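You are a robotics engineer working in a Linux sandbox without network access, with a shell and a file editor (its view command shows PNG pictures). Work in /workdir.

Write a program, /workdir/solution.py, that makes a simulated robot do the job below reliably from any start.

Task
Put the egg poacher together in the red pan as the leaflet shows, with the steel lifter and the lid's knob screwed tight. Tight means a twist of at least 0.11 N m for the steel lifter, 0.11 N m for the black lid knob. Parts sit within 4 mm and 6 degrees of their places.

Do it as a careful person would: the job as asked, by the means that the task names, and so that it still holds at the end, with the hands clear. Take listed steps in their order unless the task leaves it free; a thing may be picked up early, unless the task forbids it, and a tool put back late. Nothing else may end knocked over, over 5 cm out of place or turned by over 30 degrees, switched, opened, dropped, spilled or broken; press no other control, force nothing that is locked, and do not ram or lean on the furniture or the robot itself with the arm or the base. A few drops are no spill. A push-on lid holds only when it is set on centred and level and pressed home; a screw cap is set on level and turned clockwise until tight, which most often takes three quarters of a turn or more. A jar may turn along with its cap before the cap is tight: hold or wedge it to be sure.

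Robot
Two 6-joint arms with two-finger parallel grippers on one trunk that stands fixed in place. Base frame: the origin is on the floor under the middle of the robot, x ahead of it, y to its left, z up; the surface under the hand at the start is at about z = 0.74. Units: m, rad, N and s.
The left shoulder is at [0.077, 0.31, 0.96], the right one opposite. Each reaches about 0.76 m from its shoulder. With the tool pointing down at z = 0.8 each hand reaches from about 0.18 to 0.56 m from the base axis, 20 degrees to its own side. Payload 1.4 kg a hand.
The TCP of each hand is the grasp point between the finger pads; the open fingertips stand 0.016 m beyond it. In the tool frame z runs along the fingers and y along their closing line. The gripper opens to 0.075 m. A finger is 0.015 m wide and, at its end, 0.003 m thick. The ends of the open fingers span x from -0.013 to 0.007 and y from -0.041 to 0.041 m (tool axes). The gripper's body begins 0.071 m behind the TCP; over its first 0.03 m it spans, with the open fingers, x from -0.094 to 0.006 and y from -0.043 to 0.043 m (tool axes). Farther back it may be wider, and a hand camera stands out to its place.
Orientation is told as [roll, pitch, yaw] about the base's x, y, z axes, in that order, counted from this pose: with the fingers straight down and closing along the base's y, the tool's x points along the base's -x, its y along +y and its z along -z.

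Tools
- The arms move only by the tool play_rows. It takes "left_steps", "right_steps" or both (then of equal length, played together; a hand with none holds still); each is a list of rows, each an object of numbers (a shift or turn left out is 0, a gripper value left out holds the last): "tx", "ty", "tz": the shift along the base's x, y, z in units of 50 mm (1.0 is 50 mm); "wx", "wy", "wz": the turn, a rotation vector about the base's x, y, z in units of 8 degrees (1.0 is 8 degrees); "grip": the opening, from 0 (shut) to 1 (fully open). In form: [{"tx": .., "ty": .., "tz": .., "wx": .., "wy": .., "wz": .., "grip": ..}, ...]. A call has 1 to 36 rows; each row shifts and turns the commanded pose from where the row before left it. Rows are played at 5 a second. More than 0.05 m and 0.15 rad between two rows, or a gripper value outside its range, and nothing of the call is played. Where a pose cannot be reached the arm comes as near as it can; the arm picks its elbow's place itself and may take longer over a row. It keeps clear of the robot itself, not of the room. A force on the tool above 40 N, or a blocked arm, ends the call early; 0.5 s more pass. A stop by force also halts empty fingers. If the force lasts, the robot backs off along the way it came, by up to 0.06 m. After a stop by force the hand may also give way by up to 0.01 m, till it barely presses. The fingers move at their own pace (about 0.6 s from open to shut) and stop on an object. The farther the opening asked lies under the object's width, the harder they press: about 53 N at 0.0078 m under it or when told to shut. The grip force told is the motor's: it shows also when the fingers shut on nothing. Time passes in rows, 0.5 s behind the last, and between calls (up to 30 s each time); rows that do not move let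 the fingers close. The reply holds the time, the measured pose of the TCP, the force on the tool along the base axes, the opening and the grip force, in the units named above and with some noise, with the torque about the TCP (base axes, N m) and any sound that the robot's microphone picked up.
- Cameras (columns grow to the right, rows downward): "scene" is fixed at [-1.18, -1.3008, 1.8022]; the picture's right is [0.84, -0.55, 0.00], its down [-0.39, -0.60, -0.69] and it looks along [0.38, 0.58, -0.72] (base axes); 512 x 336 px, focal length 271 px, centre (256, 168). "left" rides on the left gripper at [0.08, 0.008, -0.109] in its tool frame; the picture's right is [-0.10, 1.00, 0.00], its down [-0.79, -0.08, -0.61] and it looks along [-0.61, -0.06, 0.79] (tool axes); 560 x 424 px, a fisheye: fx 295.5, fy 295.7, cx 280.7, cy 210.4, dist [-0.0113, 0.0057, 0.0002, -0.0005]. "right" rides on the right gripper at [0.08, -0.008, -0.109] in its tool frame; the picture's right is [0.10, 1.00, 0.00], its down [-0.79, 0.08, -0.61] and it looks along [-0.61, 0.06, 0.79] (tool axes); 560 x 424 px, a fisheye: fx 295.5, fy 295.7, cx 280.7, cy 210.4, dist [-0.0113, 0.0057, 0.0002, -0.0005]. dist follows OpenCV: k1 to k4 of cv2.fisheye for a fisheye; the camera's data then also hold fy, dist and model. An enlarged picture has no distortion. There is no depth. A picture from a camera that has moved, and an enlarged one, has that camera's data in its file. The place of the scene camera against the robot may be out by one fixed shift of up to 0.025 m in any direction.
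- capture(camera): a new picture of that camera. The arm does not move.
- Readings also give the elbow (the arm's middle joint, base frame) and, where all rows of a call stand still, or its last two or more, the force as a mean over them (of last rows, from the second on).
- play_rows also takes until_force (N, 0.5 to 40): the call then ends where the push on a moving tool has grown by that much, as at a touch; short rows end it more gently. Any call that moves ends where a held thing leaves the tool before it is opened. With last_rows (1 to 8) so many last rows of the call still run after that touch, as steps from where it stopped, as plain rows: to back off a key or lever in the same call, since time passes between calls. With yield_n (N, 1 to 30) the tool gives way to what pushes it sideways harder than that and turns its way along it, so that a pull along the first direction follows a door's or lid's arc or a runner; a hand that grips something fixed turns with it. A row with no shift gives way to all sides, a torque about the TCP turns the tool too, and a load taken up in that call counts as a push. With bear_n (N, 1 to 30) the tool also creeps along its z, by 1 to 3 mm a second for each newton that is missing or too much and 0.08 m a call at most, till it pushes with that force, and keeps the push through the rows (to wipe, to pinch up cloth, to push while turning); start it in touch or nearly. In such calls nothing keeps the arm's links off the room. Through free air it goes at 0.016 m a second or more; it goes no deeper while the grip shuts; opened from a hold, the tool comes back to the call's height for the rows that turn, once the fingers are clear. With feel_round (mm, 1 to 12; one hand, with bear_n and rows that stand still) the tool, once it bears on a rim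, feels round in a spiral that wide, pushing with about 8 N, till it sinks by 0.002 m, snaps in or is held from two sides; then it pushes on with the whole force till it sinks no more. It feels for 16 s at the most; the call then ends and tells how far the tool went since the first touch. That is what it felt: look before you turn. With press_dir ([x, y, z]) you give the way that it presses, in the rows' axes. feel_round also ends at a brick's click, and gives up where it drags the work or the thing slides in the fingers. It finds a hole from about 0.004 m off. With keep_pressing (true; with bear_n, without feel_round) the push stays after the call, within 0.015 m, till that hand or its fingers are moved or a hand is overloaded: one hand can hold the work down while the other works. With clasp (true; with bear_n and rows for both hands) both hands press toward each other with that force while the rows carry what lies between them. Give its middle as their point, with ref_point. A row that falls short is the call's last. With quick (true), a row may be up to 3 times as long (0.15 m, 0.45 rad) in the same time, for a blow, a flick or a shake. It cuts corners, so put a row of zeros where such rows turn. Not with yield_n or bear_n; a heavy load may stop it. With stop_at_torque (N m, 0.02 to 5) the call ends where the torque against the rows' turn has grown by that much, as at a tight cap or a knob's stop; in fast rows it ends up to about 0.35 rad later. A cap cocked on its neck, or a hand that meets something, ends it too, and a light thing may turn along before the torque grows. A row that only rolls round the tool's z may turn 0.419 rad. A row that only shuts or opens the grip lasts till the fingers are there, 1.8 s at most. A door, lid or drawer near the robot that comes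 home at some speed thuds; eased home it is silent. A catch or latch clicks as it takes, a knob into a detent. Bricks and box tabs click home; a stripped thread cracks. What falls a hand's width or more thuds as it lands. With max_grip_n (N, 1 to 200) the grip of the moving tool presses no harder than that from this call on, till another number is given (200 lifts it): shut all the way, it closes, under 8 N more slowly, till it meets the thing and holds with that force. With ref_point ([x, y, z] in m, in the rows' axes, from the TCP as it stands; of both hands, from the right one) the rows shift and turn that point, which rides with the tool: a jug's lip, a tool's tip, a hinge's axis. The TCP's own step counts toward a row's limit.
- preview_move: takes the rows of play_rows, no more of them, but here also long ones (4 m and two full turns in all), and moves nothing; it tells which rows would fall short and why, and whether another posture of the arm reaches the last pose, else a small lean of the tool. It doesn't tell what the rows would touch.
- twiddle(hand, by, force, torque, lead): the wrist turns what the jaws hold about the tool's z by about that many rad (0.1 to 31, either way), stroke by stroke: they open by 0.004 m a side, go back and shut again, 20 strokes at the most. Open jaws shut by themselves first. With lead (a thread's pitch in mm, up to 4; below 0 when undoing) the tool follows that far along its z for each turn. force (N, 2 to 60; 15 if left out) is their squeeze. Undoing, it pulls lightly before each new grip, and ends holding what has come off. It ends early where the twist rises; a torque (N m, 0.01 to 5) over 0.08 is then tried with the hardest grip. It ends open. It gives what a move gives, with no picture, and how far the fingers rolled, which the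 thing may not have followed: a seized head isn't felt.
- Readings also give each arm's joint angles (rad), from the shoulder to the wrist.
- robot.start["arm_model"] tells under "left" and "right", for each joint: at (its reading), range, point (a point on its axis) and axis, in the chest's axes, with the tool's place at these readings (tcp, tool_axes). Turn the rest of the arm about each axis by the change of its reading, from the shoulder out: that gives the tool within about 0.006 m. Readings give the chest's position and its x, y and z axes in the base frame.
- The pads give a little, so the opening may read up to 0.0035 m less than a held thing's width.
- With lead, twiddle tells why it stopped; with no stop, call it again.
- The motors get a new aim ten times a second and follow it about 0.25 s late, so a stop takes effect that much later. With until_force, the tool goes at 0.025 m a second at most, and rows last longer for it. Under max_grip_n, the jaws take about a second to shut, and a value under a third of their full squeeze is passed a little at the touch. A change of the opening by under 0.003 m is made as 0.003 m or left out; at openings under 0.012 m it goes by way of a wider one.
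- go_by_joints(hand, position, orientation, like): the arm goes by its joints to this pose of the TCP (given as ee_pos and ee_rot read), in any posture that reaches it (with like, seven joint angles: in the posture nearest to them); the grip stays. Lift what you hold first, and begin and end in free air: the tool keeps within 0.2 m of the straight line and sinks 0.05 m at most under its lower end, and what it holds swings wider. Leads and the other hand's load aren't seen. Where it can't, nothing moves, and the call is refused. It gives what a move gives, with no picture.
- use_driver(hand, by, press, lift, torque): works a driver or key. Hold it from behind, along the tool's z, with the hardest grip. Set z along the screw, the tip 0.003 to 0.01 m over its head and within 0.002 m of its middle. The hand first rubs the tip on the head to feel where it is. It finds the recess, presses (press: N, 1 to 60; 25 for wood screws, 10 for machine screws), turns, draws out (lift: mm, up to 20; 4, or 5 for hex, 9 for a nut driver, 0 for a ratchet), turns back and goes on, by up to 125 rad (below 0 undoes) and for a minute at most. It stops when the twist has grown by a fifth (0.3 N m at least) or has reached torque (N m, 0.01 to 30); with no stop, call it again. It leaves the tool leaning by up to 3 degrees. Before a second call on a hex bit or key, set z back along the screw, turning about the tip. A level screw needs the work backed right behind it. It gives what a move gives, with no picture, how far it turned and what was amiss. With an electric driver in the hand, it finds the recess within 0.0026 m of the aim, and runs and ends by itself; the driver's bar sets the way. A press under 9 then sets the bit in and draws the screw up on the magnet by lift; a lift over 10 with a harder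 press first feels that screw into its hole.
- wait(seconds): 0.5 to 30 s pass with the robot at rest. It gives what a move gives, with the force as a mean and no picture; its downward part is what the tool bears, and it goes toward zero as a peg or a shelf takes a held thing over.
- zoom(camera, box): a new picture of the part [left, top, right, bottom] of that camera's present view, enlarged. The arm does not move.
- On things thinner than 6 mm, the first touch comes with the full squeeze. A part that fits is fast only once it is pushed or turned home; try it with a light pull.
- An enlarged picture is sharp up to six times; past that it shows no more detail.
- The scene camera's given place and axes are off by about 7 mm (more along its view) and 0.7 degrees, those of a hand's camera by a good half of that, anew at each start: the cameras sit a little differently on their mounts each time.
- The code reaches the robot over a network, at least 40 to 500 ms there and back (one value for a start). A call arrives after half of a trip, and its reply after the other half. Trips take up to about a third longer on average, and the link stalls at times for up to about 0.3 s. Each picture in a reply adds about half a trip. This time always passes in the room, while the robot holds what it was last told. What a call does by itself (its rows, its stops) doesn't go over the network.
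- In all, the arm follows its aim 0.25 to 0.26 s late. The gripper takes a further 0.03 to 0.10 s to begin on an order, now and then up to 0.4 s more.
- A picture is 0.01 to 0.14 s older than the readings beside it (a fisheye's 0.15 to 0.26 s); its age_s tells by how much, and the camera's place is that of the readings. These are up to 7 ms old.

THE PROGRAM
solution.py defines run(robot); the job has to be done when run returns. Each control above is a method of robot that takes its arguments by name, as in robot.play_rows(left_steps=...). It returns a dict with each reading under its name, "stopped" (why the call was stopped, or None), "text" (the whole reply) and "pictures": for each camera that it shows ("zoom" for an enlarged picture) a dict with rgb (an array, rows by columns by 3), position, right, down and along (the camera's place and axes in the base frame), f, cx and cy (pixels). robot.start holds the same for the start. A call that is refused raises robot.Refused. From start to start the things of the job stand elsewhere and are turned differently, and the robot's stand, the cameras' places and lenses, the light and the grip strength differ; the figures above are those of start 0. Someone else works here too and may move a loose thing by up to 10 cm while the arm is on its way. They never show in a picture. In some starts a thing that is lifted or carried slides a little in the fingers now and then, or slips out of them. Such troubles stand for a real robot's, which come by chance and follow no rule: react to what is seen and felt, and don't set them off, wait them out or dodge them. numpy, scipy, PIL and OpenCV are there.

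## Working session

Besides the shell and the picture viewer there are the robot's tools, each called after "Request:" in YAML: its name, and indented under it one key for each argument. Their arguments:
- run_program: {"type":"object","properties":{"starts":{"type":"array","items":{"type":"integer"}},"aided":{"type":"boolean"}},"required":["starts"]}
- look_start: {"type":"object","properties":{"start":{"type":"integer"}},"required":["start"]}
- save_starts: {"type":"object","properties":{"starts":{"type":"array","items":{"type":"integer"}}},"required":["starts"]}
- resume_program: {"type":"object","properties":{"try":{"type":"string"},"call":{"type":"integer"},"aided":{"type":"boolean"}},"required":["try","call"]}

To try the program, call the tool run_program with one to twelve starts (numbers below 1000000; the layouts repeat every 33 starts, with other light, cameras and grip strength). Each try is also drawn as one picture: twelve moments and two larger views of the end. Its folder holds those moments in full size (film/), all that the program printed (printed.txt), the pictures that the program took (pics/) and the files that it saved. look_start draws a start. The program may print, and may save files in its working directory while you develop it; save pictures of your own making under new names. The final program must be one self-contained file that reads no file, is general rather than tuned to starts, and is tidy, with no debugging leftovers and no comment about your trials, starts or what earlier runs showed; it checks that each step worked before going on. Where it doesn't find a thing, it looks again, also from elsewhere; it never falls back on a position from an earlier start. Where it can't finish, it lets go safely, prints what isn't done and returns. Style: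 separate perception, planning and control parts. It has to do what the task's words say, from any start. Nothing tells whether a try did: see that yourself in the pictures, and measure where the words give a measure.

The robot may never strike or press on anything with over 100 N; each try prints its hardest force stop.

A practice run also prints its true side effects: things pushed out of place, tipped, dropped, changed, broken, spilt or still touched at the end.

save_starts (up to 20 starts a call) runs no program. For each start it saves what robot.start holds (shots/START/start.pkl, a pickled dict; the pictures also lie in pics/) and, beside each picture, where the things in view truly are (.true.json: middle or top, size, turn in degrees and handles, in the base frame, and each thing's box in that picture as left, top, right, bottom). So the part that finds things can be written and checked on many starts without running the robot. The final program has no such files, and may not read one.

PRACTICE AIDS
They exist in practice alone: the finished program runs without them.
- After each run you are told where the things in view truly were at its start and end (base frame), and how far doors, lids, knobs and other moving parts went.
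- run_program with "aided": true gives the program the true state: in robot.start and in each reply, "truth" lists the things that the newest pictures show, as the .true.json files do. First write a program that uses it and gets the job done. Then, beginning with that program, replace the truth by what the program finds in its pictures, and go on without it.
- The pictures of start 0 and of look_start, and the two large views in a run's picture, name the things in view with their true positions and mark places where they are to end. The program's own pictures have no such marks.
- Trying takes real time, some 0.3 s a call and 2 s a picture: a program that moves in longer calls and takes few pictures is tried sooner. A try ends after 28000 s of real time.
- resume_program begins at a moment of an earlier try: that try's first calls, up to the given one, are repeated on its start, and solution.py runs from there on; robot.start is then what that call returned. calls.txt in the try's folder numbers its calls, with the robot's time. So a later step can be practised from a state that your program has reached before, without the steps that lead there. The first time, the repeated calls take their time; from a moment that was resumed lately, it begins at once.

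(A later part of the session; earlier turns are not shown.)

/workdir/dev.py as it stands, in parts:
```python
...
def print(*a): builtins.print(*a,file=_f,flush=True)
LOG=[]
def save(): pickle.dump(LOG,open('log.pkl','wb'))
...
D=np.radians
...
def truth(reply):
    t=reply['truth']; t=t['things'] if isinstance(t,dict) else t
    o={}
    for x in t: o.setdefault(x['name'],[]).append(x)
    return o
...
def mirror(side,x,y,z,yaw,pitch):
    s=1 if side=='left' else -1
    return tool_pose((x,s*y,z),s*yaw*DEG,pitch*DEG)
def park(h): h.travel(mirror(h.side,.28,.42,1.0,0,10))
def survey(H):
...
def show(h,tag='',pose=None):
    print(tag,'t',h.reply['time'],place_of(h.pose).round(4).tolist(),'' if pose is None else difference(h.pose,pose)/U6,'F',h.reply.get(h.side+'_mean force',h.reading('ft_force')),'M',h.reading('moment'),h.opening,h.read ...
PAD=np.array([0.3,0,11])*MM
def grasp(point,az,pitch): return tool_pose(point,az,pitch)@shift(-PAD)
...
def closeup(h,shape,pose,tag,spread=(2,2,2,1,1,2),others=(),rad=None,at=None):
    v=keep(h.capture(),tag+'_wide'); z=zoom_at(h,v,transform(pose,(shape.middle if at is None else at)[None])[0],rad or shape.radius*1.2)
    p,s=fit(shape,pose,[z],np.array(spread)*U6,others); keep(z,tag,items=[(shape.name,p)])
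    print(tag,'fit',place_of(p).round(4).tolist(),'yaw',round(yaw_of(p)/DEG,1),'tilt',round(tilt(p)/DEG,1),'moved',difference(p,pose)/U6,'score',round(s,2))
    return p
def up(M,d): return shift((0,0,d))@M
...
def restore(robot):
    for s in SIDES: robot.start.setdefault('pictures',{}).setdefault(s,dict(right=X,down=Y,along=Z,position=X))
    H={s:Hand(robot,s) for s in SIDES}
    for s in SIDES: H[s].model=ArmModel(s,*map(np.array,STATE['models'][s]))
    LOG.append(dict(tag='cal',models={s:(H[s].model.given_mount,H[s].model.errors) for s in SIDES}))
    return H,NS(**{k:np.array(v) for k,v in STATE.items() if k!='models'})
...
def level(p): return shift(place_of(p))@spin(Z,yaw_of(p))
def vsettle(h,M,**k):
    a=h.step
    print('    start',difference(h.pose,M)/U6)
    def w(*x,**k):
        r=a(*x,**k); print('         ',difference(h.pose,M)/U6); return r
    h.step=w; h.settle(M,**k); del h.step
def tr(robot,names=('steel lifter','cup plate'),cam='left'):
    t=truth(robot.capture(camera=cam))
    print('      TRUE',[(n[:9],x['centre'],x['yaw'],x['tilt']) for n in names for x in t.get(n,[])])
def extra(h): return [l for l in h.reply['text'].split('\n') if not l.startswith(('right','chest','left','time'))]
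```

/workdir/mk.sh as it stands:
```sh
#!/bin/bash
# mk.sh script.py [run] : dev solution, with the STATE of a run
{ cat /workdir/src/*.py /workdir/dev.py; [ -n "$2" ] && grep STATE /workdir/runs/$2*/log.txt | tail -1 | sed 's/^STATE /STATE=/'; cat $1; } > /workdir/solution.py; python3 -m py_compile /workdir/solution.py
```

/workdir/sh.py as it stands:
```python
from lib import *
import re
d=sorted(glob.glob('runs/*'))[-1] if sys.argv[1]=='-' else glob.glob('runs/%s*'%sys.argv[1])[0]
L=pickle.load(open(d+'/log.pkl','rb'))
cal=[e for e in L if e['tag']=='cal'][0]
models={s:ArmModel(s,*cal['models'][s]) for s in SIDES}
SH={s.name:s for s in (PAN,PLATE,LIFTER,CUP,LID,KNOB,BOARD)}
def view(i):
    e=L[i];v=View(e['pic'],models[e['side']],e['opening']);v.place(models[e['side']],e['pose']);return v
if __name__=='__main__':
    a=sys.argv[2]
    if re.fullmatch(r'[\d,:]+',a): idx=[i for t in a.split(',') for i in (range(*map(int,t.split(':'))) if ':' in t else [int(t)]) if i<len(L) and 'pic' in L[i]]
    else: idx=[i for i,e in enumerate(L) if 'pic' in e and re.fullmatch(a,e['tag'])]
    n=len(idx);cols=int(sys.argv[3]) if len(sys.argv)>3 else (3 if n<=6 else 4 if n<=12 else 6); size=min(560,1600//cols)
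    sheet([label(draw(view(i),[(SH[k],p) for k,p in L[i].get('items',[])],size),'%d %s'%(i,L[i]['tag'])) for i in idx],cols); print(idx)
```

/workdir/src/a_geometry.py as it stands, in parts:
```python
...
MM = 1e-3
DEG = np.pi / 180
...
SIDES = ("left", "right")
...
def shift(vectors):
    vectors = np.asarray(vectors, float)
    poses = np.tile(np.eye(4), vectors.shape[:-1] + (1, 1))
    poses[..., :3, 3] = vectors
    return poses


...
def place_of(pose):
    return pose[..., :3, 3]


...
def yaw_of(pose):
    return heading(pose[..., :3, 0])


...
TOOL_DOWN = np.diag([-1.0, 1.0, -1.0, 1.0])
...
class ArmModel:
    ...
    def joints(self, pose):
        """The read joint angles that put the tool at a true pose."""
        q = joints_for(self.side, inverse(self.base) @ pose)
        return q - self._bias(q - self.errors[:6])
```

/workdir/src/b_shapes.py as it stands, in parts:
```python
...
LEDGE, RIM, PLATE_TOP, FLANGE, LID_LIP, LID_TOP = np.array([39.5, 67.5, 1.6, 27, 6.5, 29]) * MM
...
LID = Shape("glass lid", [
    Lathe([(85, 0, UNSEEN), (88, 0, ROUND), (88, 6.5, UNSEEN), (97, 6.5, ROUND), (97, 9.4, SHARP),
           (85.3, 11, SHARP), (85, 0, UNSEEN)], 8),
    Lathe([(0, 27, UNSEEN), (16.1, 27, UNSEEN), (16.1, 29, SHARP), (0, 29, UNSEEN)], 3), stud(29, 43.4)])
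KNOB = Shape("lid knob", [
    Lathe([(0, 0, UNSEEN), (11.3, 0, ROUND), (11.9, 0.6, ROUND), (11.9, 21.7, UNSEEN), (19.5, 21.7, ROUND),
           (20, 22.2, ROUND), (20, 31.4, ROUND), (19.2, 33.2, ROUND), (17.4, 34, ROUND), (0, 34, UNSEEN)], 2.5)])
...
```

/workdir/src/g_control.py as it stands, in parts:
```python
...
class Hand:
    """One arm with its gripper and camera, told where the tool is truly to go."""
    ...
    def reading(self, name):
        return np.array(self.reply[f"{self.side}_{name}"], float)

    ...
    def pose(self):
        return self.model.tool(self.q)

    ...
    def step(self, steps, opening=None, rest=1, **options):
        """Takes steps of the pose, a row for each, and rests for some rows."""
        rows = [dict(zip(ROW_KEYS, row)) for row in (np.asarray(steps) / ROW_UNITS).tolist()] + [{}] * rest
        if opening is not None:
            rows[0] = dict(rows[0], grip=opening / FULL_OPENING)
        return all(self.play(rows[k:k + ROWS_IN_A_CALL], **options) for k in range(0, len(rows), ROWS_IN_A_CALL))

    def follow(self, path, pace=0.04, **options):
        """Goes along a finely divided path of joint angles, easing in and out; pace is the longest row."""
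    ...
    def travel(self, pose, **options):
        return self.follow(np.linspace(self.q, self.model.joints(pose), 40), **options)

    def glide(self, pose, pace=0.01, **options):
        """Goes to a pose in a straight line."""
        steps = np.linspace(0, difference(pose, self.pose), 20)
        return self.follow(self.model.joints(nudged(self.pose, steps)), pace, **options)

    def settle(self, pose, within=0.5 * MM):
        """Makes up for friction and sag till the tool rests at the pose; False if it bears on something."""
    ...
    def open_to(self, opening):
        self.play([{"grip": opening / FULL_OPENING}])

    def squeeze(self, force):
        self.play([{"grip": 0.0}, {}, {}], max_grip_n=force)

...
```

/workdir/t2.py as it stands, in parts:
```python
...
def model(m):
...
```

```bash
cd /workdir; cat $(ls -d runs/* | tail -1)/log.txt | cut -c1-230; python3 sh.py - 'lid|held|pan|knob' 4; tail -1 $(ls -d runs/* | tail -1)/calls.txt
```

```text
pan fit [0.4831, 0.0819, 0.7415] yaw -1.2 tilt 0.2 moved [ 1.06 -1.67  1.47  0.49 -0.54 -0.21] score 0.73
lid fit [0.4778, -0.2552, 0.7503] yaw -0.8 tilt 0.1 moved [-3.4   2.93  0.33 -0.09  0.11  0.  ] score 0.75
lid fit [0.4782, -0.2554, 0.7499] yaw -0.9 tilt 0.3 moved [ 0.42 -0.2  -0.41  0.06  0.22 -0.  ] score 0.53
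ready t 529.9 [0.4732, -0.2564, 0.7977] [ 0.12 -0.1  -0.92  0.06  0.14 -0.09] F [-0.9  0.2  1.2] M [0.01 0.02 0.01] 0.0302 0.0 None
squeezed t 531.3 [0.4737, -0.2567, 0.7978] [ 0.62 -0.31 -0.82 -0.09  0.11 -0.12] F [-0.4, 0.02, 0.05] M [ 0.02  0.   -0.02] 0.0049 53.4 None
lifted t 533.7 [0.4631, -0.2575, 0.8156] [-9.97 -1.12 16.96 -0.33  2.66 -0.05] F [-0.26, -0.02, -3.27] M [0.02 0.03 0.  ] 0.0046 53.1 None
held fit [0.4648, -0.2566, 0.767] yaw -0.8 tilt 3.0 moved [-0.67 -0.19 -0.54 -0.12  0.12  0.  ] score 0.65
      TRUE [('glass lid', [0.473, -0.252, 0.79], -90.0, 3)]
[ 0.74  0.92  0.93  0.72 -0.03 -0.06]
held fit [0.4851, 0.0765, 0.8442] yaw 30.9 tilt 0.7 moved [-0.54 -0.08  0.46  0.32 -0.08  0.  ] score 0.74
      TRUE [('glass lid', [0.488, 0.08, 0.865], -58.0, 1)]
pan fit [0.4821, 0.0841, 0.7418] yaw -0.8 tilt 0.9 moved [-1.    2.18  0.31 -0.93 -0.11  0.38] score 0.67
    start [ 2.54 -7.93 29.39  0.42 -0.52 -0.21]
          [-0.13 -1.08 10.09 -0.02 -0.01 -0.15]
          [ 1.1   0.56  1.84  0.22 -0.09  0.02]
          [-0.41 -0.67 -3.68 -0.07  0.18  0.02]
          [ 0.    0.05 -0.29 -0.03  0.14  0.02]
placed t 548.1 [0.4807, 0.0819, 0.8509] [ 1.03  0.77  0.15  0.18 -0.05  0.02] F [0.39, 0.4, -0.54] M [-0.11  0.14  0.  ] 0.0046 53.0 None
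opened t 549.0 [0.4837, 0.0847, 0.8523] [ 3.96  3.56  1.55  0.84 -0.84 -0.09] F [0.61, 0.6, 0.09] M [-0.02  0.03 -0.03] 0.0297 0.1 None
lid fit [0.4831, 0.0845, 0.8027] yaw 31.1 tilt 0.2 moved [ 1.    0.42 -0.13 -0.22 -0.05  0.  ] score 0.73
      TRUE [('glass lid', [0.486, 0.089, 0.824], -58.0, 0), ('red poach', [0.485, 0.089, 0.774], -90.0, 0)]
knob fit [0.5097, -0.1006, 0.7499] yaw -0.8 tilt 0.2 moved [-2.87  2.04 -0.12 -0.14  0.19  0.  ] score 0.91
knob fit [0.5088, -0.1003, 0.7499] yaw -0.8 tilt 0.3 moved [-0.83  0.29  0.03  0.02  0.13  0.  ] score 0.86
squeezed t 566.4 [0.5043, -0.1027, 0.7853] [-0.78 -0.21 -1.74 -0.02 -0.01 -0.22] F [0.5, 0.14, 0.07] M [ 0.06  0.   -0.01] 0.0383 25.5 None
held fit [0.5074, -0.0997, 0.8765] yaw -0.6 tilt 1.1 moved [-0.35  1.11  0.16  0.12 -0.25  0.  ] score 0.91
[ 0.75  1.18  0.33  1.16 -0.02 -0.05]
lid fit [0.4875, 0.0886, 0.8043] yaw 31.1 tilt 0.0 moved [ 4.36  4.16  1.65  0.17  0.05 -0.  ] score 0.65
held fit [0.4847, 0.0847, 0.8706] yaw 11.3 tilt 0.5 moved [ 1.06 -0.1   1.35  0.   -0.15 -0.  ] score 0.91
    start [-2.93 -4.14 18.82  0.34 -0.31  0.16]
          [-0.74 -1.11 -3.29 -0.25 -0.11  0.16]
          [ 2.07  0.92  4.84  0.44 -0.78  0.04]
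          [-2.61 -2.66 -6.65 -0.95  0.86 -0.04]
          [ -3.78  -2.9  -13.61  -1.56   1.36  -0.17]
          [ 3.92  4.46 22.04  2.15 -2.09  0.17]
          [ 8.33  6.19 16.53  2.92 -3.33 -0.01]
          [-1.48  0.13 -3.12  1.29 -1.61  0.16]
          [ 0.25  0.57 -2.76  0.5  -0.55  0.14]
rel [-3.34 -3.05  5.48] [-0.7 -1.1 -0.2]
rel [-3.87 -3.5   3.21] [ 0.   0.5 -0.8]
rel [-3.73 -3.45  3.2 ] [1.4 0.4 2.3]
rel [-3.69 -3.61  3.49] [0.6 1.2 2. ]
rel [-3.85 -3.77  2.78] [0.  0.8 2.8]
rel [-4.03 -3.65  2.67] [0.8 1.1 2.7]
rel [-4.13 -3.65  2.57] [-1.2  1.1  3.8]
rel [-4.18 -3.71  2.46] [0.  0.2 3.4]
      TRUE [('glass lid', [0.485, 0.089, 0.824], -58.0, 0), ('black lid', [0.485, 0.089, 0.851], 57.0, 0)]
STATE {'pan': [[0.999885, 0.014724, -0.004081, 0.482118], [-0.014665, 0.99979, 0.014246, 0.084066], [0.00429, -0.014186, 0.99989, 0.741796], [0.0, 0.0, 0.0, 1.0]], 'lid': [[0.855826, -0.517264, 0.000159, 0.487475], [0.517264, 0.85
[2, 4, 6, 8, 10, 12, 14, 16, 18, 20, 22, 24]
375 590.1 s capture
```

View /workdir/v/a.png

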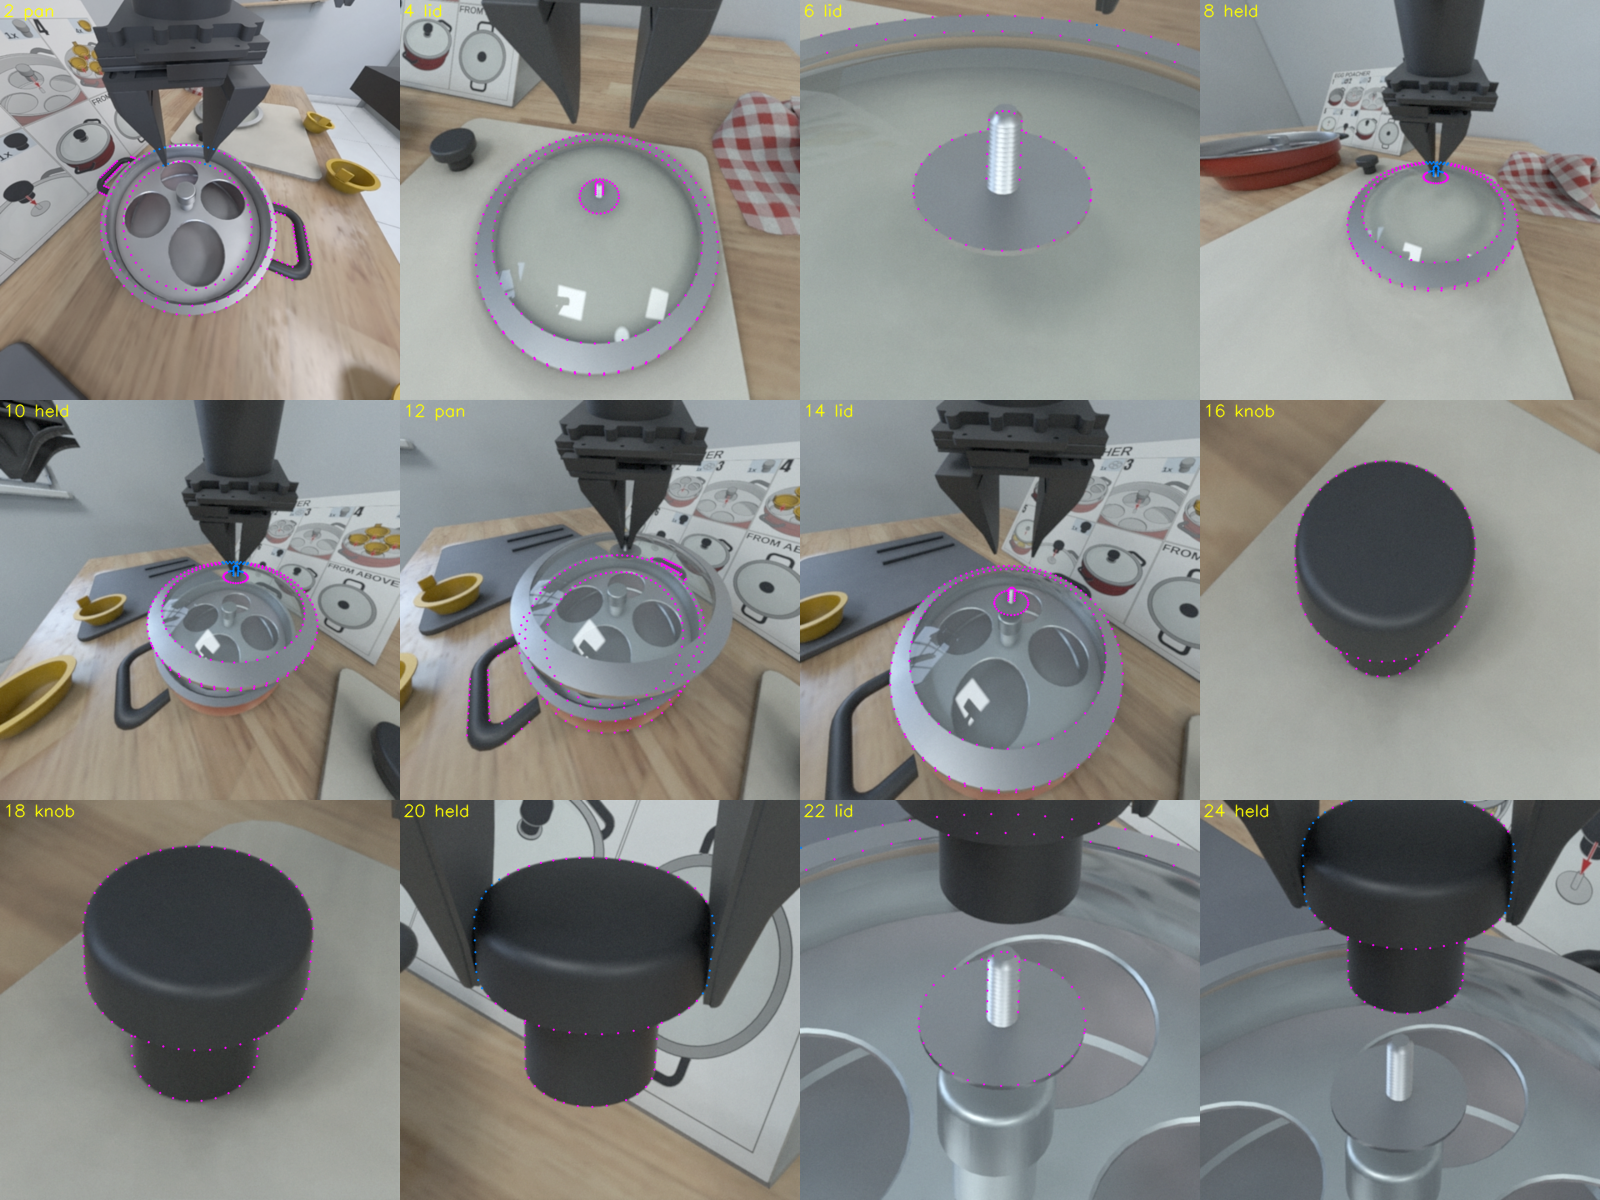

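```bash
cd /workdir; cat > e/e12.py <<'EOF'
def run(robot):
    H,S=restore(robot); h=H['left']; r=H['right']
    r.open_to(0.06); r.glide(shift((-0.02,-0.02,0.04))@r.pose); park(r)
    P=D(18); a0=D(-27)
    lid=shift((0.4831,0.0845,0.8027)); knob=up(lid,0.033)
    def T(az): return grasp(place_of(knob)+[0,0,0.028],a0+az,P)
    h.travel(up(T(0),0.05),opening=0.056); lid=closeup(h,LID,lid,'lid',(3,3,2,1,1,.1),others=[NS(shape=KNOB,pose=knob)]); knob=closeup(h,KNOB,up(level(lid),0.033),'knob',(1,1,3,1,1,.1))
    print('gap',(knob[2,3]-lid[2,3]-LID_TOP)/MM)
    h.travel(up(T(D(50)),0.04))
    for k in range(26):
        if k:
            h.open_to(0.056)
            path=np.array([T(a) for a in np.linspace(yaw_of(h.pose@TOOL_DOWN)-a0,D(50),20)])
            h.follow(np.r_[[h.q],h.model.joints(path)[1:]])
        else: h.glide(T(D(50)))
        h.settle(T(D(50)),within=0.7*MM); h.squeeze(35); show(h,'grip',T(D(50)))
        n=16
        ref=(h.pose[:3,:3]@PAD).tolist()
        h.step([[0,0,0,0,0,0]]*4+[[0,0,0,0,0,-100/n*DEG]]*n,rest=2,ref_point=ref,bear_n=8,press_dir=[0,0,-1],stop_at_torque=0.2)
        show(h,'  end',T(D(-50))); 
        stopped=h.reply['stopped']
        knob=up(knob,-0.00027)
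        if k%3==0 or stopped: tr(robot,('glass lid','black lid knob','red poacher pan'))
        if stopped: break
    for k in range(14):
        ref=(h.pose[:3,:3]@PAD).tolist()
        h.step([[0,0,0,0,0,-2*DEG]],rest=3,ref_point=ref,bear_n=14,press_dir=[0,0,-1],keep_pressing=True)
        print(k,round(yaw_of(h.pose@TOOL_DOWN)/DEG,1),h.force,h.reading('moment'),extra(h))
        if k%3==1: tr(robot,('glass lid','black lid knob','red poacher pan'))
    save()
EOF
./mk.sh e/e12.py 020
```

```text
(no output)
```

Request:
resume_program:
  try: "runs/020_start0"
  call: 375
  aided: true

```text
start 0: the program ran to its end; ended at 804 s after 117 calls; force stops 0; side effects: poach knob is still touched; picture: runs/021_start0/film.png
truly, at the start (base frame, m): red poacher pan middle [0.484, 0.09, 0.774], turned -90.0 degrees; cup plate middle [0.485, 0.445, 0.767], turned -88.0 degrees; poaching cup middle [0.33, 0.277, 0.773], turned 139.0 degrees; poaching cup middle [0.282, 0.173, 0.763], turned 163.0 degrees; poaching cup middle [0.267, -0.24, 0.767], turned 77.0 degrees; poaching cup middle [0.26, -0.07, 0.763], turned 46.0 degrees; glass lid middle [0.485, -0.251, 0.773], turned -90.0 degrees; steel lifter middle [0.433, 0.306, 0.762], turned 102.0 degrees; black lid knob middle [0.514, -0.095, 0.767], turned 46.0 degrees; cream draining board middle [0.439, -0.205, 0.745], turned -90.0 degrees; grey draining board middle [0.44, 0.395, 0.749], turned -88.0 degrees
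truly, at the end (base frame, m): red poacher pan middle [0.498, 0.086, 0.774], turned -98.0 degrees; cup plate middle [0.498, 0.086, 0.788], turned -109.0 degrees; poaching cup middle [0.33, 0.277, 0.773], turned 139.0 degrees; poaching cup middle [0.282, 0.173, 0.763], turned 163.0 degrees; poaching cup middle [0.267, -0.24, 0.767], turned 77.0 degrees; poaching cup middle [0.26, -0.07, 0.763], turned 46.0 degrees; glass lid middle [0.5, 0.085, 0.824], turned -96.0 degrees; steel lifter middle [0.498, 0.086, 0.799], turned 63.0 degrees; black lid knob middle [0.5, 0.085, 0.848], turned 19.0 degrees; leaflet middle [0.739, 0.111, 0.873], turned -95.0 degrees; cream draining board middle [0.439, -0.205, 0.745], turned -90.0 degrees; grey draining board middle [0.44, 0.395, 0.749], turned -88.0 degrees; napkin middle [0.627, -0.47, 0.763], its own corners [[0.633, -0.485, 0.741], [0.69, -0.551, 0.745], [0.702, -0.479, 0.771], [0.507, -0.383, 0.743]], 23% lying open
```

```bash
cd /workdir; cat $(ls -d runs/* | tail -1)/log.txt | grep -v '^grip' | cut -c1-230
```

```text
lid fit [0.4822, 0.0818, 0.8021] yaw 0.0 tilt 0.0 moved [-0.86 -2.7  -0.6   0.01 -0.04  0.  ] score 0.82
knob fit [0.4823, 0.0819, 0.8343] yaw 0.0 tilt 0.3 moved [ 0.08  0.09 -0.84  0.19  0.22 -0.  ] score 0.85
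gap 3.160380340188975
  end t 613.3 [0.4826, 0.0843, 0.8698] [ 0.96 -0.67 -3.04  0.83 -1.05  2.05] F [-1.22, 2.01, 7.76] M [-0.1   0.41  0.04] 0.0383 31.4 None
      TRUE [('glass lid', [0.486, 0.087, 0.824], -60.0, 0), ('black lid', [0.486, 0.087, 0.851], -41.0, 0), ('red poach', [0.485, 0.089, 0.774], -90.0, 0)]
  end t 629.6 [0.4827, 0.0837, 0.8698] [ 1.08 -1.2  -2.73  0.37 -0.38  1.33] F [-2.46, 1.71, 7.58] M [-0.14  0.06  0.01] 0.0381 31.2 None
  end t 643.8 [0.4828, 0.0841, 0.8726] [ 1.19 -0.82  0.35  0.64 -0.31  1.56] F [-2.56, 2.21, 7.89] M [-0.06  0.13  0.  ] 0.0378 31.1 None
  end t 658.9 [0.4831, 0.0835, 0.8715] [ 1.48 -1.43 -0.49  0.32 -0.39  0.87] F [-2.42, 1.47, 7.97] M [-0.05  0.14  0.01] 0.0378 31.0 None
      TRUE [('glass lid', [0.486, 0.087, 0.824], -61.0, 0), ('black lid', [0.486, 0.087, 0.85], 25.0, 0), ('red poach', [0.485, 0.089, 0.774], -90.0, 0)]
  end t 675.2 [0.4827, 0.0843, 0.8697] [ 1.08 -0.59 -2.02  0.19 -0.43  1.68] F [-0.31, 1.66, 8.39] M [-0.14  0.51  0.01] 0.0383 30.9 None
  end t 689.5 [0.4828, 0.0838, 0.8713] [ 1.19 -1.11 -0.12  0.93 -0.52  1.37] F [-1.86, 1.8, 8.33] M [-0.13  0.19  0.01] 0.0378 30.4 None
  end t 706.8 [0.4831, 0.0838, 0.8693] [ 1.49 -1.11 -1.88  0.48 -0.35  1.27] F [-2.22, 2.33, 7.14] M [-0.07  0.02  0.03] 0.0383 31.9 None
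      TRUE [('glass lid', [0.487, 0.087, 0.824], -61.0, 0), ('black lid', [0.487, 0.087, 0.849], 90.0, 0), ('red poach', [0.485, 0.089, 0.774], -90.0, 0)]
  end t 721.2 [0.4829, 0.0836, 0.8706] [ 1.28 -1.31 -0.31  0.48 -0.35  1.27] F [-1.53, 1.13, 8.52] M [-0.11  0.21  0.04] 0.0378 30.8 None
  end t 735.6 [0.4836, 0.0841, 0.8726] [ 1.98 -0.84  1.99  0.81 -0.49  1.46] F [-2.46, 2.3, 7.86] M [-0.11  0.08  0.02] 0.0373 31.2 None
  end t 752.9 [0.4832, 0.0823, 0.8693] [ 1.53 -2.59 -1.13  0.63 -0.93  1.53] F [-1.36, 1.26, 7.78] M [-0.05  0.2   0.01] 0.0383 31.4 None
      TRUE [('glass lid', [0.486, 0.086, 0.824], -60.0, 0), ('black lid', [0.486, 0.086, 0.848], 158.0, 0), ('red poach', [0.486, 0.088, 0.774], -90.0, 0)]
  end t 770.0 [0.4833, 0.0842, 0.8699] [ 1.68 -0.7  -0.19  0.46 -0.36  2.08] F [-2.07, 1.58, 8.37] M [-0.07  0.19  0.1 ] 0.0378 31.5 None
  end t 783.9 [0.477, 0.0818, 0.8712] [-4.64 -3.12  1.35 -0.13 -0.49 82.53] F [-0.2  1.   0.2] M [ 0.   -0.02 -0.02] 0.0381 31.2 stopped in row 8 (left hand): the torque grew by the amount asked; the commanded pose is now the meas
      TRUE [('glass lid', [0.485, 0.089, 0.825], -74.0, 0), ('black lid', [0.485, 0.089, 0.849], 44.0, 0), ('red poach', [0.486, 0.088, 0.774], -90.0, 0)]
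0 3.7 [ 0.4 -1.5  6.4] [0.37 0.11 0.14] []
1 2.2 [-2.5  1.   9.6] [ 0.1  -0.01  0.14] []
      TRUE [('glass lid', [0.488, 0.087, 0.824], -76.0, 0), ('black lid', [0.488, 0.087, 0.848], 41.0, 0), ('red poach', [0.486, 0.088, 0.774], -90.0, 0)]
2 0.7 [-2.2  1.3 12.3] [0.11 0.02 0.24] []
3 -0.9 [-3.5  1.1 12.9] [0.05 0.01 0.27] []
4 -2.7 [-3.4  1.4 13.4] [0.04 0.05 0.28] []
      TRUE [('glass lid', [0.489, 0.088, 0.824], -79.0, 0), ('black lid', [0.489, 0.088, 0.848], 36.0, 0), ('red poach', [0.487, 0.088, 0.774], -91.0, 0)]
5 -4.8 [-4.7  1.4 13.1] [ 0.08 -0.01  0.35] []
6 -6.8 [-3.5  1.3 14.5] [ 0.24 -0.04  0.32] []
7 -8.7 [-4.4  1.5 13.2] [-0.01 -0.01  0.31] []
      TRUE [('glass lid', [0.493, 0.087, 0.824], -85.0, 0), ('black lid', [0.493, 0.087, 0.848], 31.0, 0), ('red poach', [0.491, 0.088, 0.774], -94.0, 0)]
8 -11.2 [-3.1  2.9 14. ] [-0.12  0.    0.14] []
9 -12.5 [-4.5  3.2 14.5] [-0.07 -0.07  0.32] []
10 -14.7 [-4.8  1.5 14.8] [ 0.04 -0.02  0.36] []
      TRUE [('glass lid', [0.496, 0.086, 0.824], -91.0, 0), ('black lid', [0.496, 0.086, 0.848], 25.0, 0), ('red poach', [0.495, 0.087, 0.774], -96.0, 0)]
11 -16.8 [-3.3  2.8 14.1] [0.05 0.   0.26] []
12 -18.8 [-3.9  1.7 14.4] [-0.02  0.03  0.23] []
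13 -20.7 [-4.7  3.1 14.4] [-0.24  0.08  0.19] []
      TRUE [('glass lid', [0.5, 0.085, 0.824], -96.0, 0), ('black lid', [0.5, 0.085, 0.848], 19.0, 0), ('red poach', [0.498, 0.086, 0.774], -98.0, 0)]
```

```bash
cd /workdir; df -h . | tail -1; cat > e/e13.py <<'EOF'
def run(robot):
    H={s:Hand(robot,s) for s in SIDES}
    cap=robot.capture; TR=[]
    class R:
        def __getattr__(s,k): return getattr(robot,k)
        def capture(s,**k):
            r=cap(**k); TR.append(truth(r)); return r
    for s in SIDES: H[s].robot=R()
    V=survey(H)
    LOG.append(dict(tag='truth',truth=TR))
    LOG.append(dict(tag='scene',scene=robot.start['pictures']['scene']))
    h=H['left']
    for s in SIDES:
        h=H[s]; T=mirror(s,.45,.2,.95,-20,20); h.travel(T,rest=3); show(h,'arrive',T); vsettle(h,T,within=0.3*MM)
        for d in (-0.02,0.02):
            h.step([[0,0,d/4,0,0,0]]*4,rest=3); show(h,'z',up(T,min(d,0)))
        for d in (-0.8,0.8):
            h.step([[0,0,0,0,0,d/8]]*8,rest=3); show(h,'turn')
        park(h)
    save()
EOF
./mk.sh e/e13.py
```

```text
/dev/vda        252G  2.1G   80G   3% /
```

Request:
run_program:
  starts: [0,1,2,3,4,5,6,7,8,9,10]
  aided: true

```text
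start 0: the program ran to its end; ended at 119 s after 65 calls; force stops 0; side effects: none; picture: runs/022_start0/film.png
truly, at the start (base frame, m): red poacher pan middle [0.484, 0.09, 0.774], turned -90.0 degrees; cup plate middle [0.485, 0.445, 0.767], turned -88.0 degrees; poaching cup middle [0.33, 0.277, 0.773], turned 139.0 degrees; poaching cup middle [0.282, 0.173, 0.763], turned 163.0 degrees; poaching cup middle [0.267, -0.24, 0.767], turned 77.0 degrees; poaching cup middle [0.26, -0.07, 0.763], turned 46.0 degrees; glass lid middle [0.485, -0.251, 0.773], turned -90.0 degrees; steel lifter middle [0.433, 0.306, 0.762], turned 102.0 degrees; black lid knob middle [0.514, -0.095, 0.767], turned 46.0 degrees; cream draining board middle [0.439, -0.205, 0.745], turned -90.0 degrees; grey draining board middle [0.44, 0.395, 0.749], turned -88.0 degrees
truly, at the end (base frame, m): red poacher pan middle [0.484, 0.09, 0.774], turned -90.0 degrees; cup plate middle [0.485, 0.445, 0.767], turned -88.0 degrees; poaching cup middle [0.33, 0.277, 0.773], turned 139.0 degrees; poaching cup middle [0.282, 0.173, 0.763], turned 163.0 degrees; poaching cup middle [0.267, -0.24, 0.767], turned 77.0 degrees; poaching cup middle [0.26, -0.07, 0.763], turned 46.0 degrees; glass lid middle [0.485, -0.251, 0.773], turned -90.0 degrees; steel lifter middle [0.433, 0.306, 0.762], turned 102.0 degrees; black lid knob middle [0.514, -0.095, 0.767], turned 46.0 degrees; grey draining board middle [0.44, 0.395, 0.749], turned -88.0 degrees; cream draining board middle [0.439, -0.205, 0.745], turned -90.0 degrees; napkin middle [0.627, -0.47, 0.763], its own corners [[0.633, -0.485, 0.741], [0.69, -0.551, 0.745], [0.702, -0.479, 0.771], [0.507, -0.383, 0.743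]], 23% lying open

start 1: the program ran to its end; ended at 147 s after 70 calls; force stops 0; side effects: none; picture: runs/022_start1/film.png
truly, at the start (base frame, m): red poacher pan middle [0.534, 0.09, 0.774], turned -90.0 degrees; cup plate middle [0.515, 0.417, 0.767], turned -85.0 degrees; poaching cup middle [0.538, 0.263, 0.773], turned -88.0 degrees; poaching cup middle [0.36, 0.286, 0.773], turned 102.0 degrees; poaching cup middle [0.333, -0.075, 0.773], turned -5.0 degrees; poaching cup middle [0.479, -0.072, 0.773], turned 168.0 degrees; glass lid middle [0.537, -0.24, 0.773], turned -87.0 degrees; steel lifter middle [0.381, 0.087, 0.752], turned -75.0 degrees; black lid knob middle [0.605, -0.067, 0.767], turned 160.0 degrees; cream draining board middle [0.488, -0.196, 0.745], turned -87.0 degrees; grey draining board middle [0.471, 0.365, 0.749], turned -85.0 degrees
truly, at the end (base frame, m): red poacher pan middle [0.534, 0.09, 0.774], turned -90.0 degrees; cup plate middle [0.515, 0.417, 0.767], turned -85.0 degrees; poaching cup middle [0.538, 0.263, 0.773], turned -88.0 degrees; poaching cup middle [0.36, 0.286, 0.773], turned 102.0 degrees; poaching cup middle [0.333, -0.075, 0.773], turned -5.0 degrees; poaching cup middle [0.479, -0.072, 0.773], turned 168.0 degrees; glass lid middle [0.537, -0.24, 0.773], turned -87.0 degrees; steel lifter middle [0.381, 0.087, 0.752], turned -75.0 degrees; black lid knob middle [0.605, -0.067, 0.767], turned 160.0 degrees; grey draining board middle [0.471, 0.365, 0.749], turned -85.0 degrees; cream draining board middle [0.488, -0.196, 0.745], turned -87.0 degrees

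start 2: the program ran to its end; ended at 143 s after 70 calls; force stops 0; side effects: none; picture: runs/022_start2/film.png
truly, at the start (base frame, m): red poacher pan middle [0.515, -0.001, 0.774], turned -86.0 degrees; cup plate middle [0.51, 0.35, 0.767], turned -89.0 degrees; poaching cup middle [0.455, 0.163, 0.773], turned 112.0 degrees; poaching cup middle [0.329, 0.262, 0.773], turned -76.0 degrees; poaching cup middle [0.325, -0.086, 0.763], turned 86.0 degrees; poaching cup middle [0.389, -0.231, 0.773], turned -6.0 degrees; glass lid middle [0.535, -0.351, 0.773], turned -90.0 degrees; steel lifter middle [0.555, 0.235, 0.762], turned -12.0 degrees; black lid knob middle [0.573, -0.163, 0.767], turned 87.0 degrees; grey draining board middle [0.463, 0.302, 0.749], turned -89.0 degrees; cream draining board middle [0.489, -0.305, 0.745], turned -90.0 degrees
truly, at the end (base frame, m): red poacher pan middle [0.515, -0.001, 0.774], turned -86.0 degrees; cup plate middle [0.51, 0.35, 0.767], turned -89.0 degrees; poaching cup middle [0.455, 0.163, 0.773], turned 112.0 degrees; poaching cup middle [0.329, 0.262, 0.773], turned -76.0 degrees; poaching cup middle [0.325, -0.086, 0.763], turned 86.0 degrees; poaching cup middle [0.389, -0.231, 0.773], turned -6.0 degrees; glass lid middle [0.535, -0.351, 0.773], turned -90.0 degrees; steel lifter middle [0.555, 0.235, 0.762], turned -12.0 degrees; black lid knob middle [0.573, -0.163, 0.767], turned 87.0 degrees; grey draining board middle [0.463, 0.302, 0.749], turned -89.0 degrees; cream draining board middle [0.489, -0.305, 0.745], turned -90.0 degrees

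start 3: the program ran to its end; ended at 159 s after 70 calls; force stops 0; side effects: none; picture: runs/022_start3/film.png
truly, at the start (base frame, m): red poacher pan middle [0.534, 0.04, 0.774], turned -90.0 degrees; cup plate middle [0.522, 0.37, 0.767], turned -90.0 degrees; poaching cup middle [0.366, 0.198, 0.773], turned -111.0 degrees; poaching cup middle [0.472, 0.227, 0.773], turned 18.0 degrees; poaching cup middle [0.479, -0.113, 0.773], turned 15.0 degrees; poaching cup middle [0.351, -0.201, 0.773], turned 104.0 degrees; glass lid middle [0.535, -0.301, 0.773], turned -90.0 degrees; steel lifter middle [0.355, -0.028, 0.752], turned 8.0 degrees; black lid knob middle [0.594, -0.143, 0.767], turned -90.0 degrees; cream draining board middle [0.489, -0.255, 0.745], turned -90.0 degrees; grey draining board middle [0.474, 0.322, 0.749], turned -90.0 degrees
truly, at the end (base frame, m): red poacher pan middle [0.534, 0.04, 0.774], turned -90.0 degrees; cup plate middle [0.522, 0.37, 0.767], turned -90.0 degrees; poaching cup middle [0.366, 0.198, 0.773], turned -111.0 degrees; poaching cup middle [0.472, 0.227, 0.773], turned 18.0 degrees; poaching cup middle [0.479, -0.113, 0.773], turned 15.0 degrees; poaching cup middle [0.351, -0.201, 0.773], turned 104.0 degrees; glass lid middle [0.535, -0.301, 0.773], turned -90.0 degrees; steel lifter middle [0.355, -0.028, 0.752], turned 8.0 degrees; black lid knob middle [0.594, -0.143, 0.767], turned -90.0 degrees; grey draining board middle [0.474, 0.322, 0.749], turned -90.0 degrees; cream draining board middle [0.489, -0.255, 0.745], turned -90.0 degrees

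start 4: the program ran to its end; ended at 125 s after 70 calls; force stops 0; side effects: none; picture: runs/022_start4/film.png
truly, at the start (base frame, m): red poacher pan middle [0.473, 0.036, 0.774], turned -88.0 degrees; cup plate middle [0.483, 0.36, 0.767], turned -89.0 degrees; poaching cup middle [0.337, 0.297, 0.773], turned -29.0 degrees; poaching cup middle [0.273, 0.047, 0.763], turned 134.0 degrees; poaching cup middle [0.371, -0.139, 0.773], turned 91.0 degrees; poaching cup middle [0.276, -0.093, 0.767], turned 111.0 degrees; glass lid middle [0.49, -0.289, 0.773], turned -90.0 degrees; steel lifter middle [0.495, 0.17, 0.762], turned 93.0 degrees; black lid knob middle [0.459, -0.114, 0.767], turned 162.0 degrees; cream draining board middle [0.444, -0.243, 0.745], turned -90.0 degrees; grey draining board middle [0.436, 0.311, 0.749], turned -89.0 degrees
truly, at the end (base frame, m): red poacher pan middle [0.473, 0.036, 0.774], turned -88.0 degrees; cup plate middle [0.483, 0.36, 0.767], turned -89.0 degrees; poaching cup middle [0.337, 0.297, 0.773], turned -29.0 degrees; poaching cup middle [0.273, 0.047, 0.763], turned 134.0 degrees; poaching cup middle [0.371, -0.139, 0.773], turned 91.0 degrees; poaching cup middle [0.276, -0.093, 0.767], turned 111.0 degrees; glass lid middle [0.49, -0.289, 0.773], turned -90.0 degrees; steel lifter middle [0.495, 0.17, 0.762], turned 93.0 degrees; black lid knob middle [0.459, -0.114, 0.767], turned 162.0 degrees; grey draining board middle [0.436, 0.311, 0.749], turned -89.0 degrees; cream draining board middle [0.444, -0.243, 0.745], turned -90.0 degrees; napkin middle [0.627, -0.52, 0.763], its own corners [[0.633, -0.535, 0.741], [0.69, -0.601, 0.745], [0.702, -0.529, 0.771], [0.507, -0.433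, 0.743]], 23% lying open

start 5: the program ran to its end; ended at 132 s after 58 calls; force stops 0; side effects: none; picture: runs/022_start5/film.png
truly, at the start (base frame, m): red poacher pan middle [0.527, 0.094, 0.774], turned -88.0 degrees; cup plate middle [0.522, 0.452, 0.767], turned -90.0 degrees; poaching cup middle [0.349, 0.266, 0.773], turned 145.0 degrees; poaching cup middle [0.476, 0.274, 0.773], turned 168.0 degrees; poaching cup middle [0.628, -0.19, 0.769], turned -41.0 degrees; poaching cup middle [0.329, 0.007, 0.763], turned 5.0 degrees; glass lid middle [0.378, -0.271, 0.773], turned -105.0 degrees; steel lifter middle [0.34, 0.091, 0.752], turned -70.0 degrees; black lid knob middle [0.394, -0.098, 0.767], turned -90.0 degrees; cream draining board middle [0.464, -0.184, 0.745], turned -94.0 degrees; grey draining board middle [0.473, 0.404, 0.749], turned -90.0 degrees
truly, at the end (base frame, m): red poacher pan middle [0.527, 0.094, 0.774], turned -88.0 degrees; cup plate middle [0.522, 0.452, 0.767], turned -90.0 degrees; poaching cup middle [0.349, 0.266, 0.773], turned 145.0 degrees; poaching cup middle [0.476, 0.274, 0.773], turned 168.0 degrees; poaching cup middle [0.628, -0.19, 0.769], turned -41.0 degrees; poaching cup middle [0.329, 0.007, 0.763], turned 5.0 degrees; glass lid middle [0.378, -0.271, 0.773], turned -105.0 degrees; steel lifter middle [0.34, 0.091, 0.752], turned -70.0 degrees; black lid knob middle [0.394, -0.098, 0.767], turned -90.0 degrees; grey draining board middle [0.473, 0.404, 0.749], turned -90.0 degrees; cream draining board middle [0.464, -0.184, 0.745], turned -94.0 degrees

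start 6: the program ran to its end; ended at 124 s after 66 calls; force stops 0; side effects: none; picture: runs/022_start6/film.png
truly, at the start (base frame, m): red poacher pan middle [0.475, 0.157, 0.774], turned -93.0 degrees; cup plate middle [0.459, 0.48, 0.767], turned -88.0 degrees; poaching cup middle [0.266, 0.241, 0.763], turned -164.0 degrees; poaching cup middle [0.273, 0.368, 0.773], turned 21.0 degrees; poaching cup middle [0.324, -0.014, 0.773], turned -127.0 degrees; poaching cup middle [0.295, -0.191, 0.773], turned 65.0 degrees; glass lid middle [0.517, -0.201, 0.773], turned -94.0 degrees; steel lifter middle [0.472, 0.368, 0.762], turned -172.0 degrees; black lid knob middle [0.529, 0.052, 0.757], turned -46.0 degrees; cream draining board middle [0.439, -0.155, 0.745], turned -90.0 degrees; grey draining board middle [0.412, 0.431, 0.749], turned -88.0 degrees
truly, at the end (base frame, m): red poacher pan middle [0.475, 0.157, 0.774], turned -93.0 degrees; cup plate middle [0.459, 0.48, 0.767], turned -88.0 degrees; poaching cup middle [0.266, 0.241, 0.763], turned -164.0 degrees; poaching cup middle [0.273, 0.368, 0.773], turned 21.0 degrees; poaching cup middle [0.324, -0.014, 0.773], turned -127.0 degrees; poaching cup middle [0.295, -0.191, 0.773], turned 65.0 degrees; glass lid middle [0.517, -0.201, 0.773], turned -94.0 degrees; steel lifter middle [0.472, 0.368, 0.762], turned -172.0 degrees; black lid knob middle [0.529, 0.052, 0.757], turned -46.0 degrees; grey draining board middle [0.412, 0.431, 0.749], turned -88.0 degrees; cream draining board middle [0.439, -0.155, 0.745], turned -90.0 degrees; napkin middle [0.627, -0.42, 0.763], its own corners [[0.633, -0.435, 0.741], [0.69, -0.501, 0.745], [0.702, -0.429, 0.771], [0.507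, -0.333, 0.743]], 23% lying open

start 7: the program ran to its end; ended at 123 s after 70 calls; force stops 0; side effects: none; picture: runs/022_start7/film.png
truly, at the start (base frame, m): red poacher pan middle [0.534, 0.14, 0.774], turned -90.0 degrees; cup plate middle [0.521, 0.503, 0.767], turned -96.0 degrees; poaching cup middle [0.347, 0.13, 0.763], turned -108.0 degrees; poaching cup middle [0.528, 0.311, 0.773], turned -77.0 degrees; poaching cup middle [0.319, -0.039, 0.768], turned 77.0 degrees; poaching cup middle [0.316, -0.211, 0.767], turned 165.0 degrees; glass lid middle [0.535, -0.201, 0.773], turned -90.0 degrees; steel lifter middle [0.315, 0.347, 0.762], turned 156.0 degrees; black lid knob middle [0.358, 0.041, 0.757], turned 176.0 degrees; cream draining board middle [0.489, -0.155, 0.745], turned -90.0 degrees; grey draining board middle [0.468, 0.461, 0.749], turned -96.0 degrees
truly, at the end (base frame, m): red poacher pan middle [0.534, 0.14, 0.774], turned -90.0 degrees; cup plate middle [0.521, 0.503, 0.767], turned -96.0 degrees; poaching cup middle [0.347, 0.13, 0.763], turned -108.0 degrees; poaching cup middle [0.528, 0.311, 0.773], turned -77.0 degrees; poaching cup middle [0.319, -0.039, 0.768], turned 77.0 degrees; poaching cup middle [0.316, -0.211, 0.767], turned 165.0 degrees; glass lid middle [0.535, -0.201, 0.773], turned -90.0 degrees; steel lifter middle [0.315, 0.347, 0.762], turned 156.0 degrees; black lid knob middle [0.358, 0.041, 0.757], turned 176.0 degrees; grey draining board middle [0.468, 0.461, 0.749], turned -96.0 degrees; cream draining board middle [0.489, -0.155, 0.745], turned -90.0 degrees

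start 8: the program ran to its end; ended at 132 s after 70 calls; force stops 0; side effects: none; picture: runs/022_start8/film.png
truly, at the start (base frame, m): red poacher pan middle [0.484, 0.09, 0.774], turned -90.0 degrees; cup plate middle [0.473, 0.453, 0.767], turned -91.0 degrees; poaching cup middle [0.303, 0.293, 0.773], turned -3.0 degrees; poaching cup middle [0.251, 0.399, 0.767], turned 86.0 degrees; poaching cup middle [0.27, 0.025, 0.763], turned 35.0 degrees; poaching cup middle [0.272, -0.106, 0.768], turned -74.0 degrees; glass lid middle [0.485, -0.251, 0.773], turned -90.0 degrees; steel lifter middle [0.427, 0.214, 0.752], turned 84.0 degrees; black lid knob middle [0.569, -0.099, 0.767], turned -152.0 degrees; cream draining board middle [0.439, -0.205, 0.745], turned -90.0 degrees; grey draining board middle [0.424, 0.406, 0.749], turned -91.0 degrees
truly, at the end (base frame, m): red poacher pan middle [0.484, 0.09, 0.774], turned -90.0 degrees; cup plate middle [0.473, 0.453, 0.767], turned -91.0 degrees; poaching cup middle [0.303, 0.293, 0.773], turned -3.0 degrees; poaching cup middle [0.251, 0.399, 0.767], turned 86.0 degrees; poaching cup middle [0.27, 0.025, 0.763], turned 35.0 degrees; poaching cup middle [0.272, -0.106, 0.768], turned -74.0 degrees; glass lid middle [0.485, -0.251, 0.773], turned -90.0 degrees; steel lifter middle [0.427, 0.214, 0.752], turned 84.0 degrees; black lid knob middle [0.569, -0.099, 0.767], turned -152.0 degrees; grey draining board middle [0.424, 0.406, 0.749], turned -91.0 degrees; cream draining board middle [0.439, -0.205, 0.745], turned -90.0 degrees; napkin middle [0.626, -0.47, 0.763], its own corners [[0.633, -0.485, 0.741], [0.689, -0.551, 0.745], [0.702, -0.479, 0.771], [0.507, -0.383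, 0.743]], 23% lying open

start 9: the program ran to its end; ended at 122 s after 65 calls; force stops 0; side effects: none; picture: runs/022_start9/film.png
truly, at the start (base frame, m): red poacher pan middle [0.434, 0.04, 0.774], turned -90.0 degrees; cup plate middle [0.43, 0.394, 0.767], turned -89.0 degrees; poaching cup middle [0.24, -0.035, 0.763], turned -25.0 degrees; poaching cup middle [0.22, 0.277, 0.769], turned 149.0 degrees; poaching cup middle [0.21, -0.14, 0.763], turned -99.0 degrees; poaching cup middle [0.281, -0.24, 0.773], turned 0.0 degrees; glass lid middle [0.435, -0.301, 0.773], turned -90.0 degrees; steel lifter middle [0.501, 0.178, 0.751], turned -14.0 degrees; black lid knob middle [0.46, -0.151, 0.767], turned 167.0 degrees; cream draining board middle [0.389, -0.255, 0.745], turned -90.0 degrees; grey draining board middle [0.383, 0.345, 0.749], turned -89.0 degrees; napkin middle [0.576, -0.52, 0.763], its own corners [[0.583, -0.535, 0.741], [0.639, -0.601, 0.745], [0.652, -0.529, 0.771], [0.457, -0.433, 0.743]], 23% lying open
truly, at the end (base frame, m): red poacher pan middle [0.434, 0.04, 0.774], turned -90.0 degrees; cup plate middle [0.43, 0.394, 0.767], turned -89.0 degrees; poaching cup middle [0.24, -0.035, 0.763], turned -25.0 degrees; poaching cup middle [0.22, 0.277, 0.769], turned 149.0 degrees; poaching cup middle [0.21, -0.14, 0.763], turned -99.0 degrees; poaching cup middle [0.281, -0.24, 0.773], turned 0.0 degrees; glass lid middle [0.435, -0.301, 0.773], turned -90.0 degrees; steel lifter middle [0.501, 0.178, 0.751], turned -14.0 degrees; black lid knob middle [0.46, -0.151, 0.767], turned 167.0 degrees; grey draining board middle [0.383, 0.345, 0.749], turned -89.0 degrees; cream draining board middle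 [0.389, -0.255, 0.745], turned -90.0 degrees; napkin middle [0.576, -0.52, 0.763], its own corners [[0.583, -0.535, 0.741], [0.639, -0.601, 0.745], [0.652, -0.529, 0.771], [0.457, -0.433, 0.743]], 23% lying open

start 10: the program ran to its end; ended at 123 s after 65 calls; force stops 0; side effects: none; picture: runs/022_start10/film.png
truly, at the start (base frame, m): red poacher pan middle [0.534, 0.14, 0.774], turned -90.0 degrees; cup plate middle [0.53, 0.484, 0.767], turned -93.0 degrees; poaching cup middle [0.41, 0.308, 0.773], turned -36.0 degrees; poaching cup middle [0.303, 0.327, 0.768], turned -168.0 degrees; poaching cup middle [0.325, 0.029, 0.763], turned -38.0 degrees; poaching cup middle [0.481, -0.017, 0.773], turned 62.0 degrees; glass lid middle [0.535, -0.183, 0.773], turned -91.0 degrees; steel lifter middle [0.514, 0.35, 0.762], turned -133.0 degrees; black lid knob middle [0.562, 0.004, 0.767], turned 173.0 degrees; cream draining board middle [0.49, -0.136, 0.745], turned -91.0 degrees; grey draining board middle [0.48, 0.439, 0.749], turned -93.0 degrees
truly, at the end (base frame, m): red poacher pan middle [0.534, 0.14, 0.774], turned -90.0 degrees; cup plate middle [0.53, 0.484, 0.767], turned -93.0 degrees; poaching cup middle [0.41, 0.308, 0.773], turned -36.0 degrees; poaching cup middle [0.303, 0.327, 0.768], turned -168.0 degrees; poaching cup middle [0.325, 0.029, 0.763], turned -38.0 degrees; poaching cup middle [0.481, -0.017, 0.773], turned 62.0 degrees; glass lid middle [0.535, -0.183, 0.773], turned -91.0 degrees; steel lifter middle [0.514, 0.35, 0.762], turned -133.0 degrees; black lid knob middle [0.562, 0.004, 0.767], turned 173.0 degrees; grey draining board middle [0.48, 0.439, 0.749], turned -93.0 degrees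; cream draining board middle [0.49, -0.136, 0.745], turned -91.0 degrees
```

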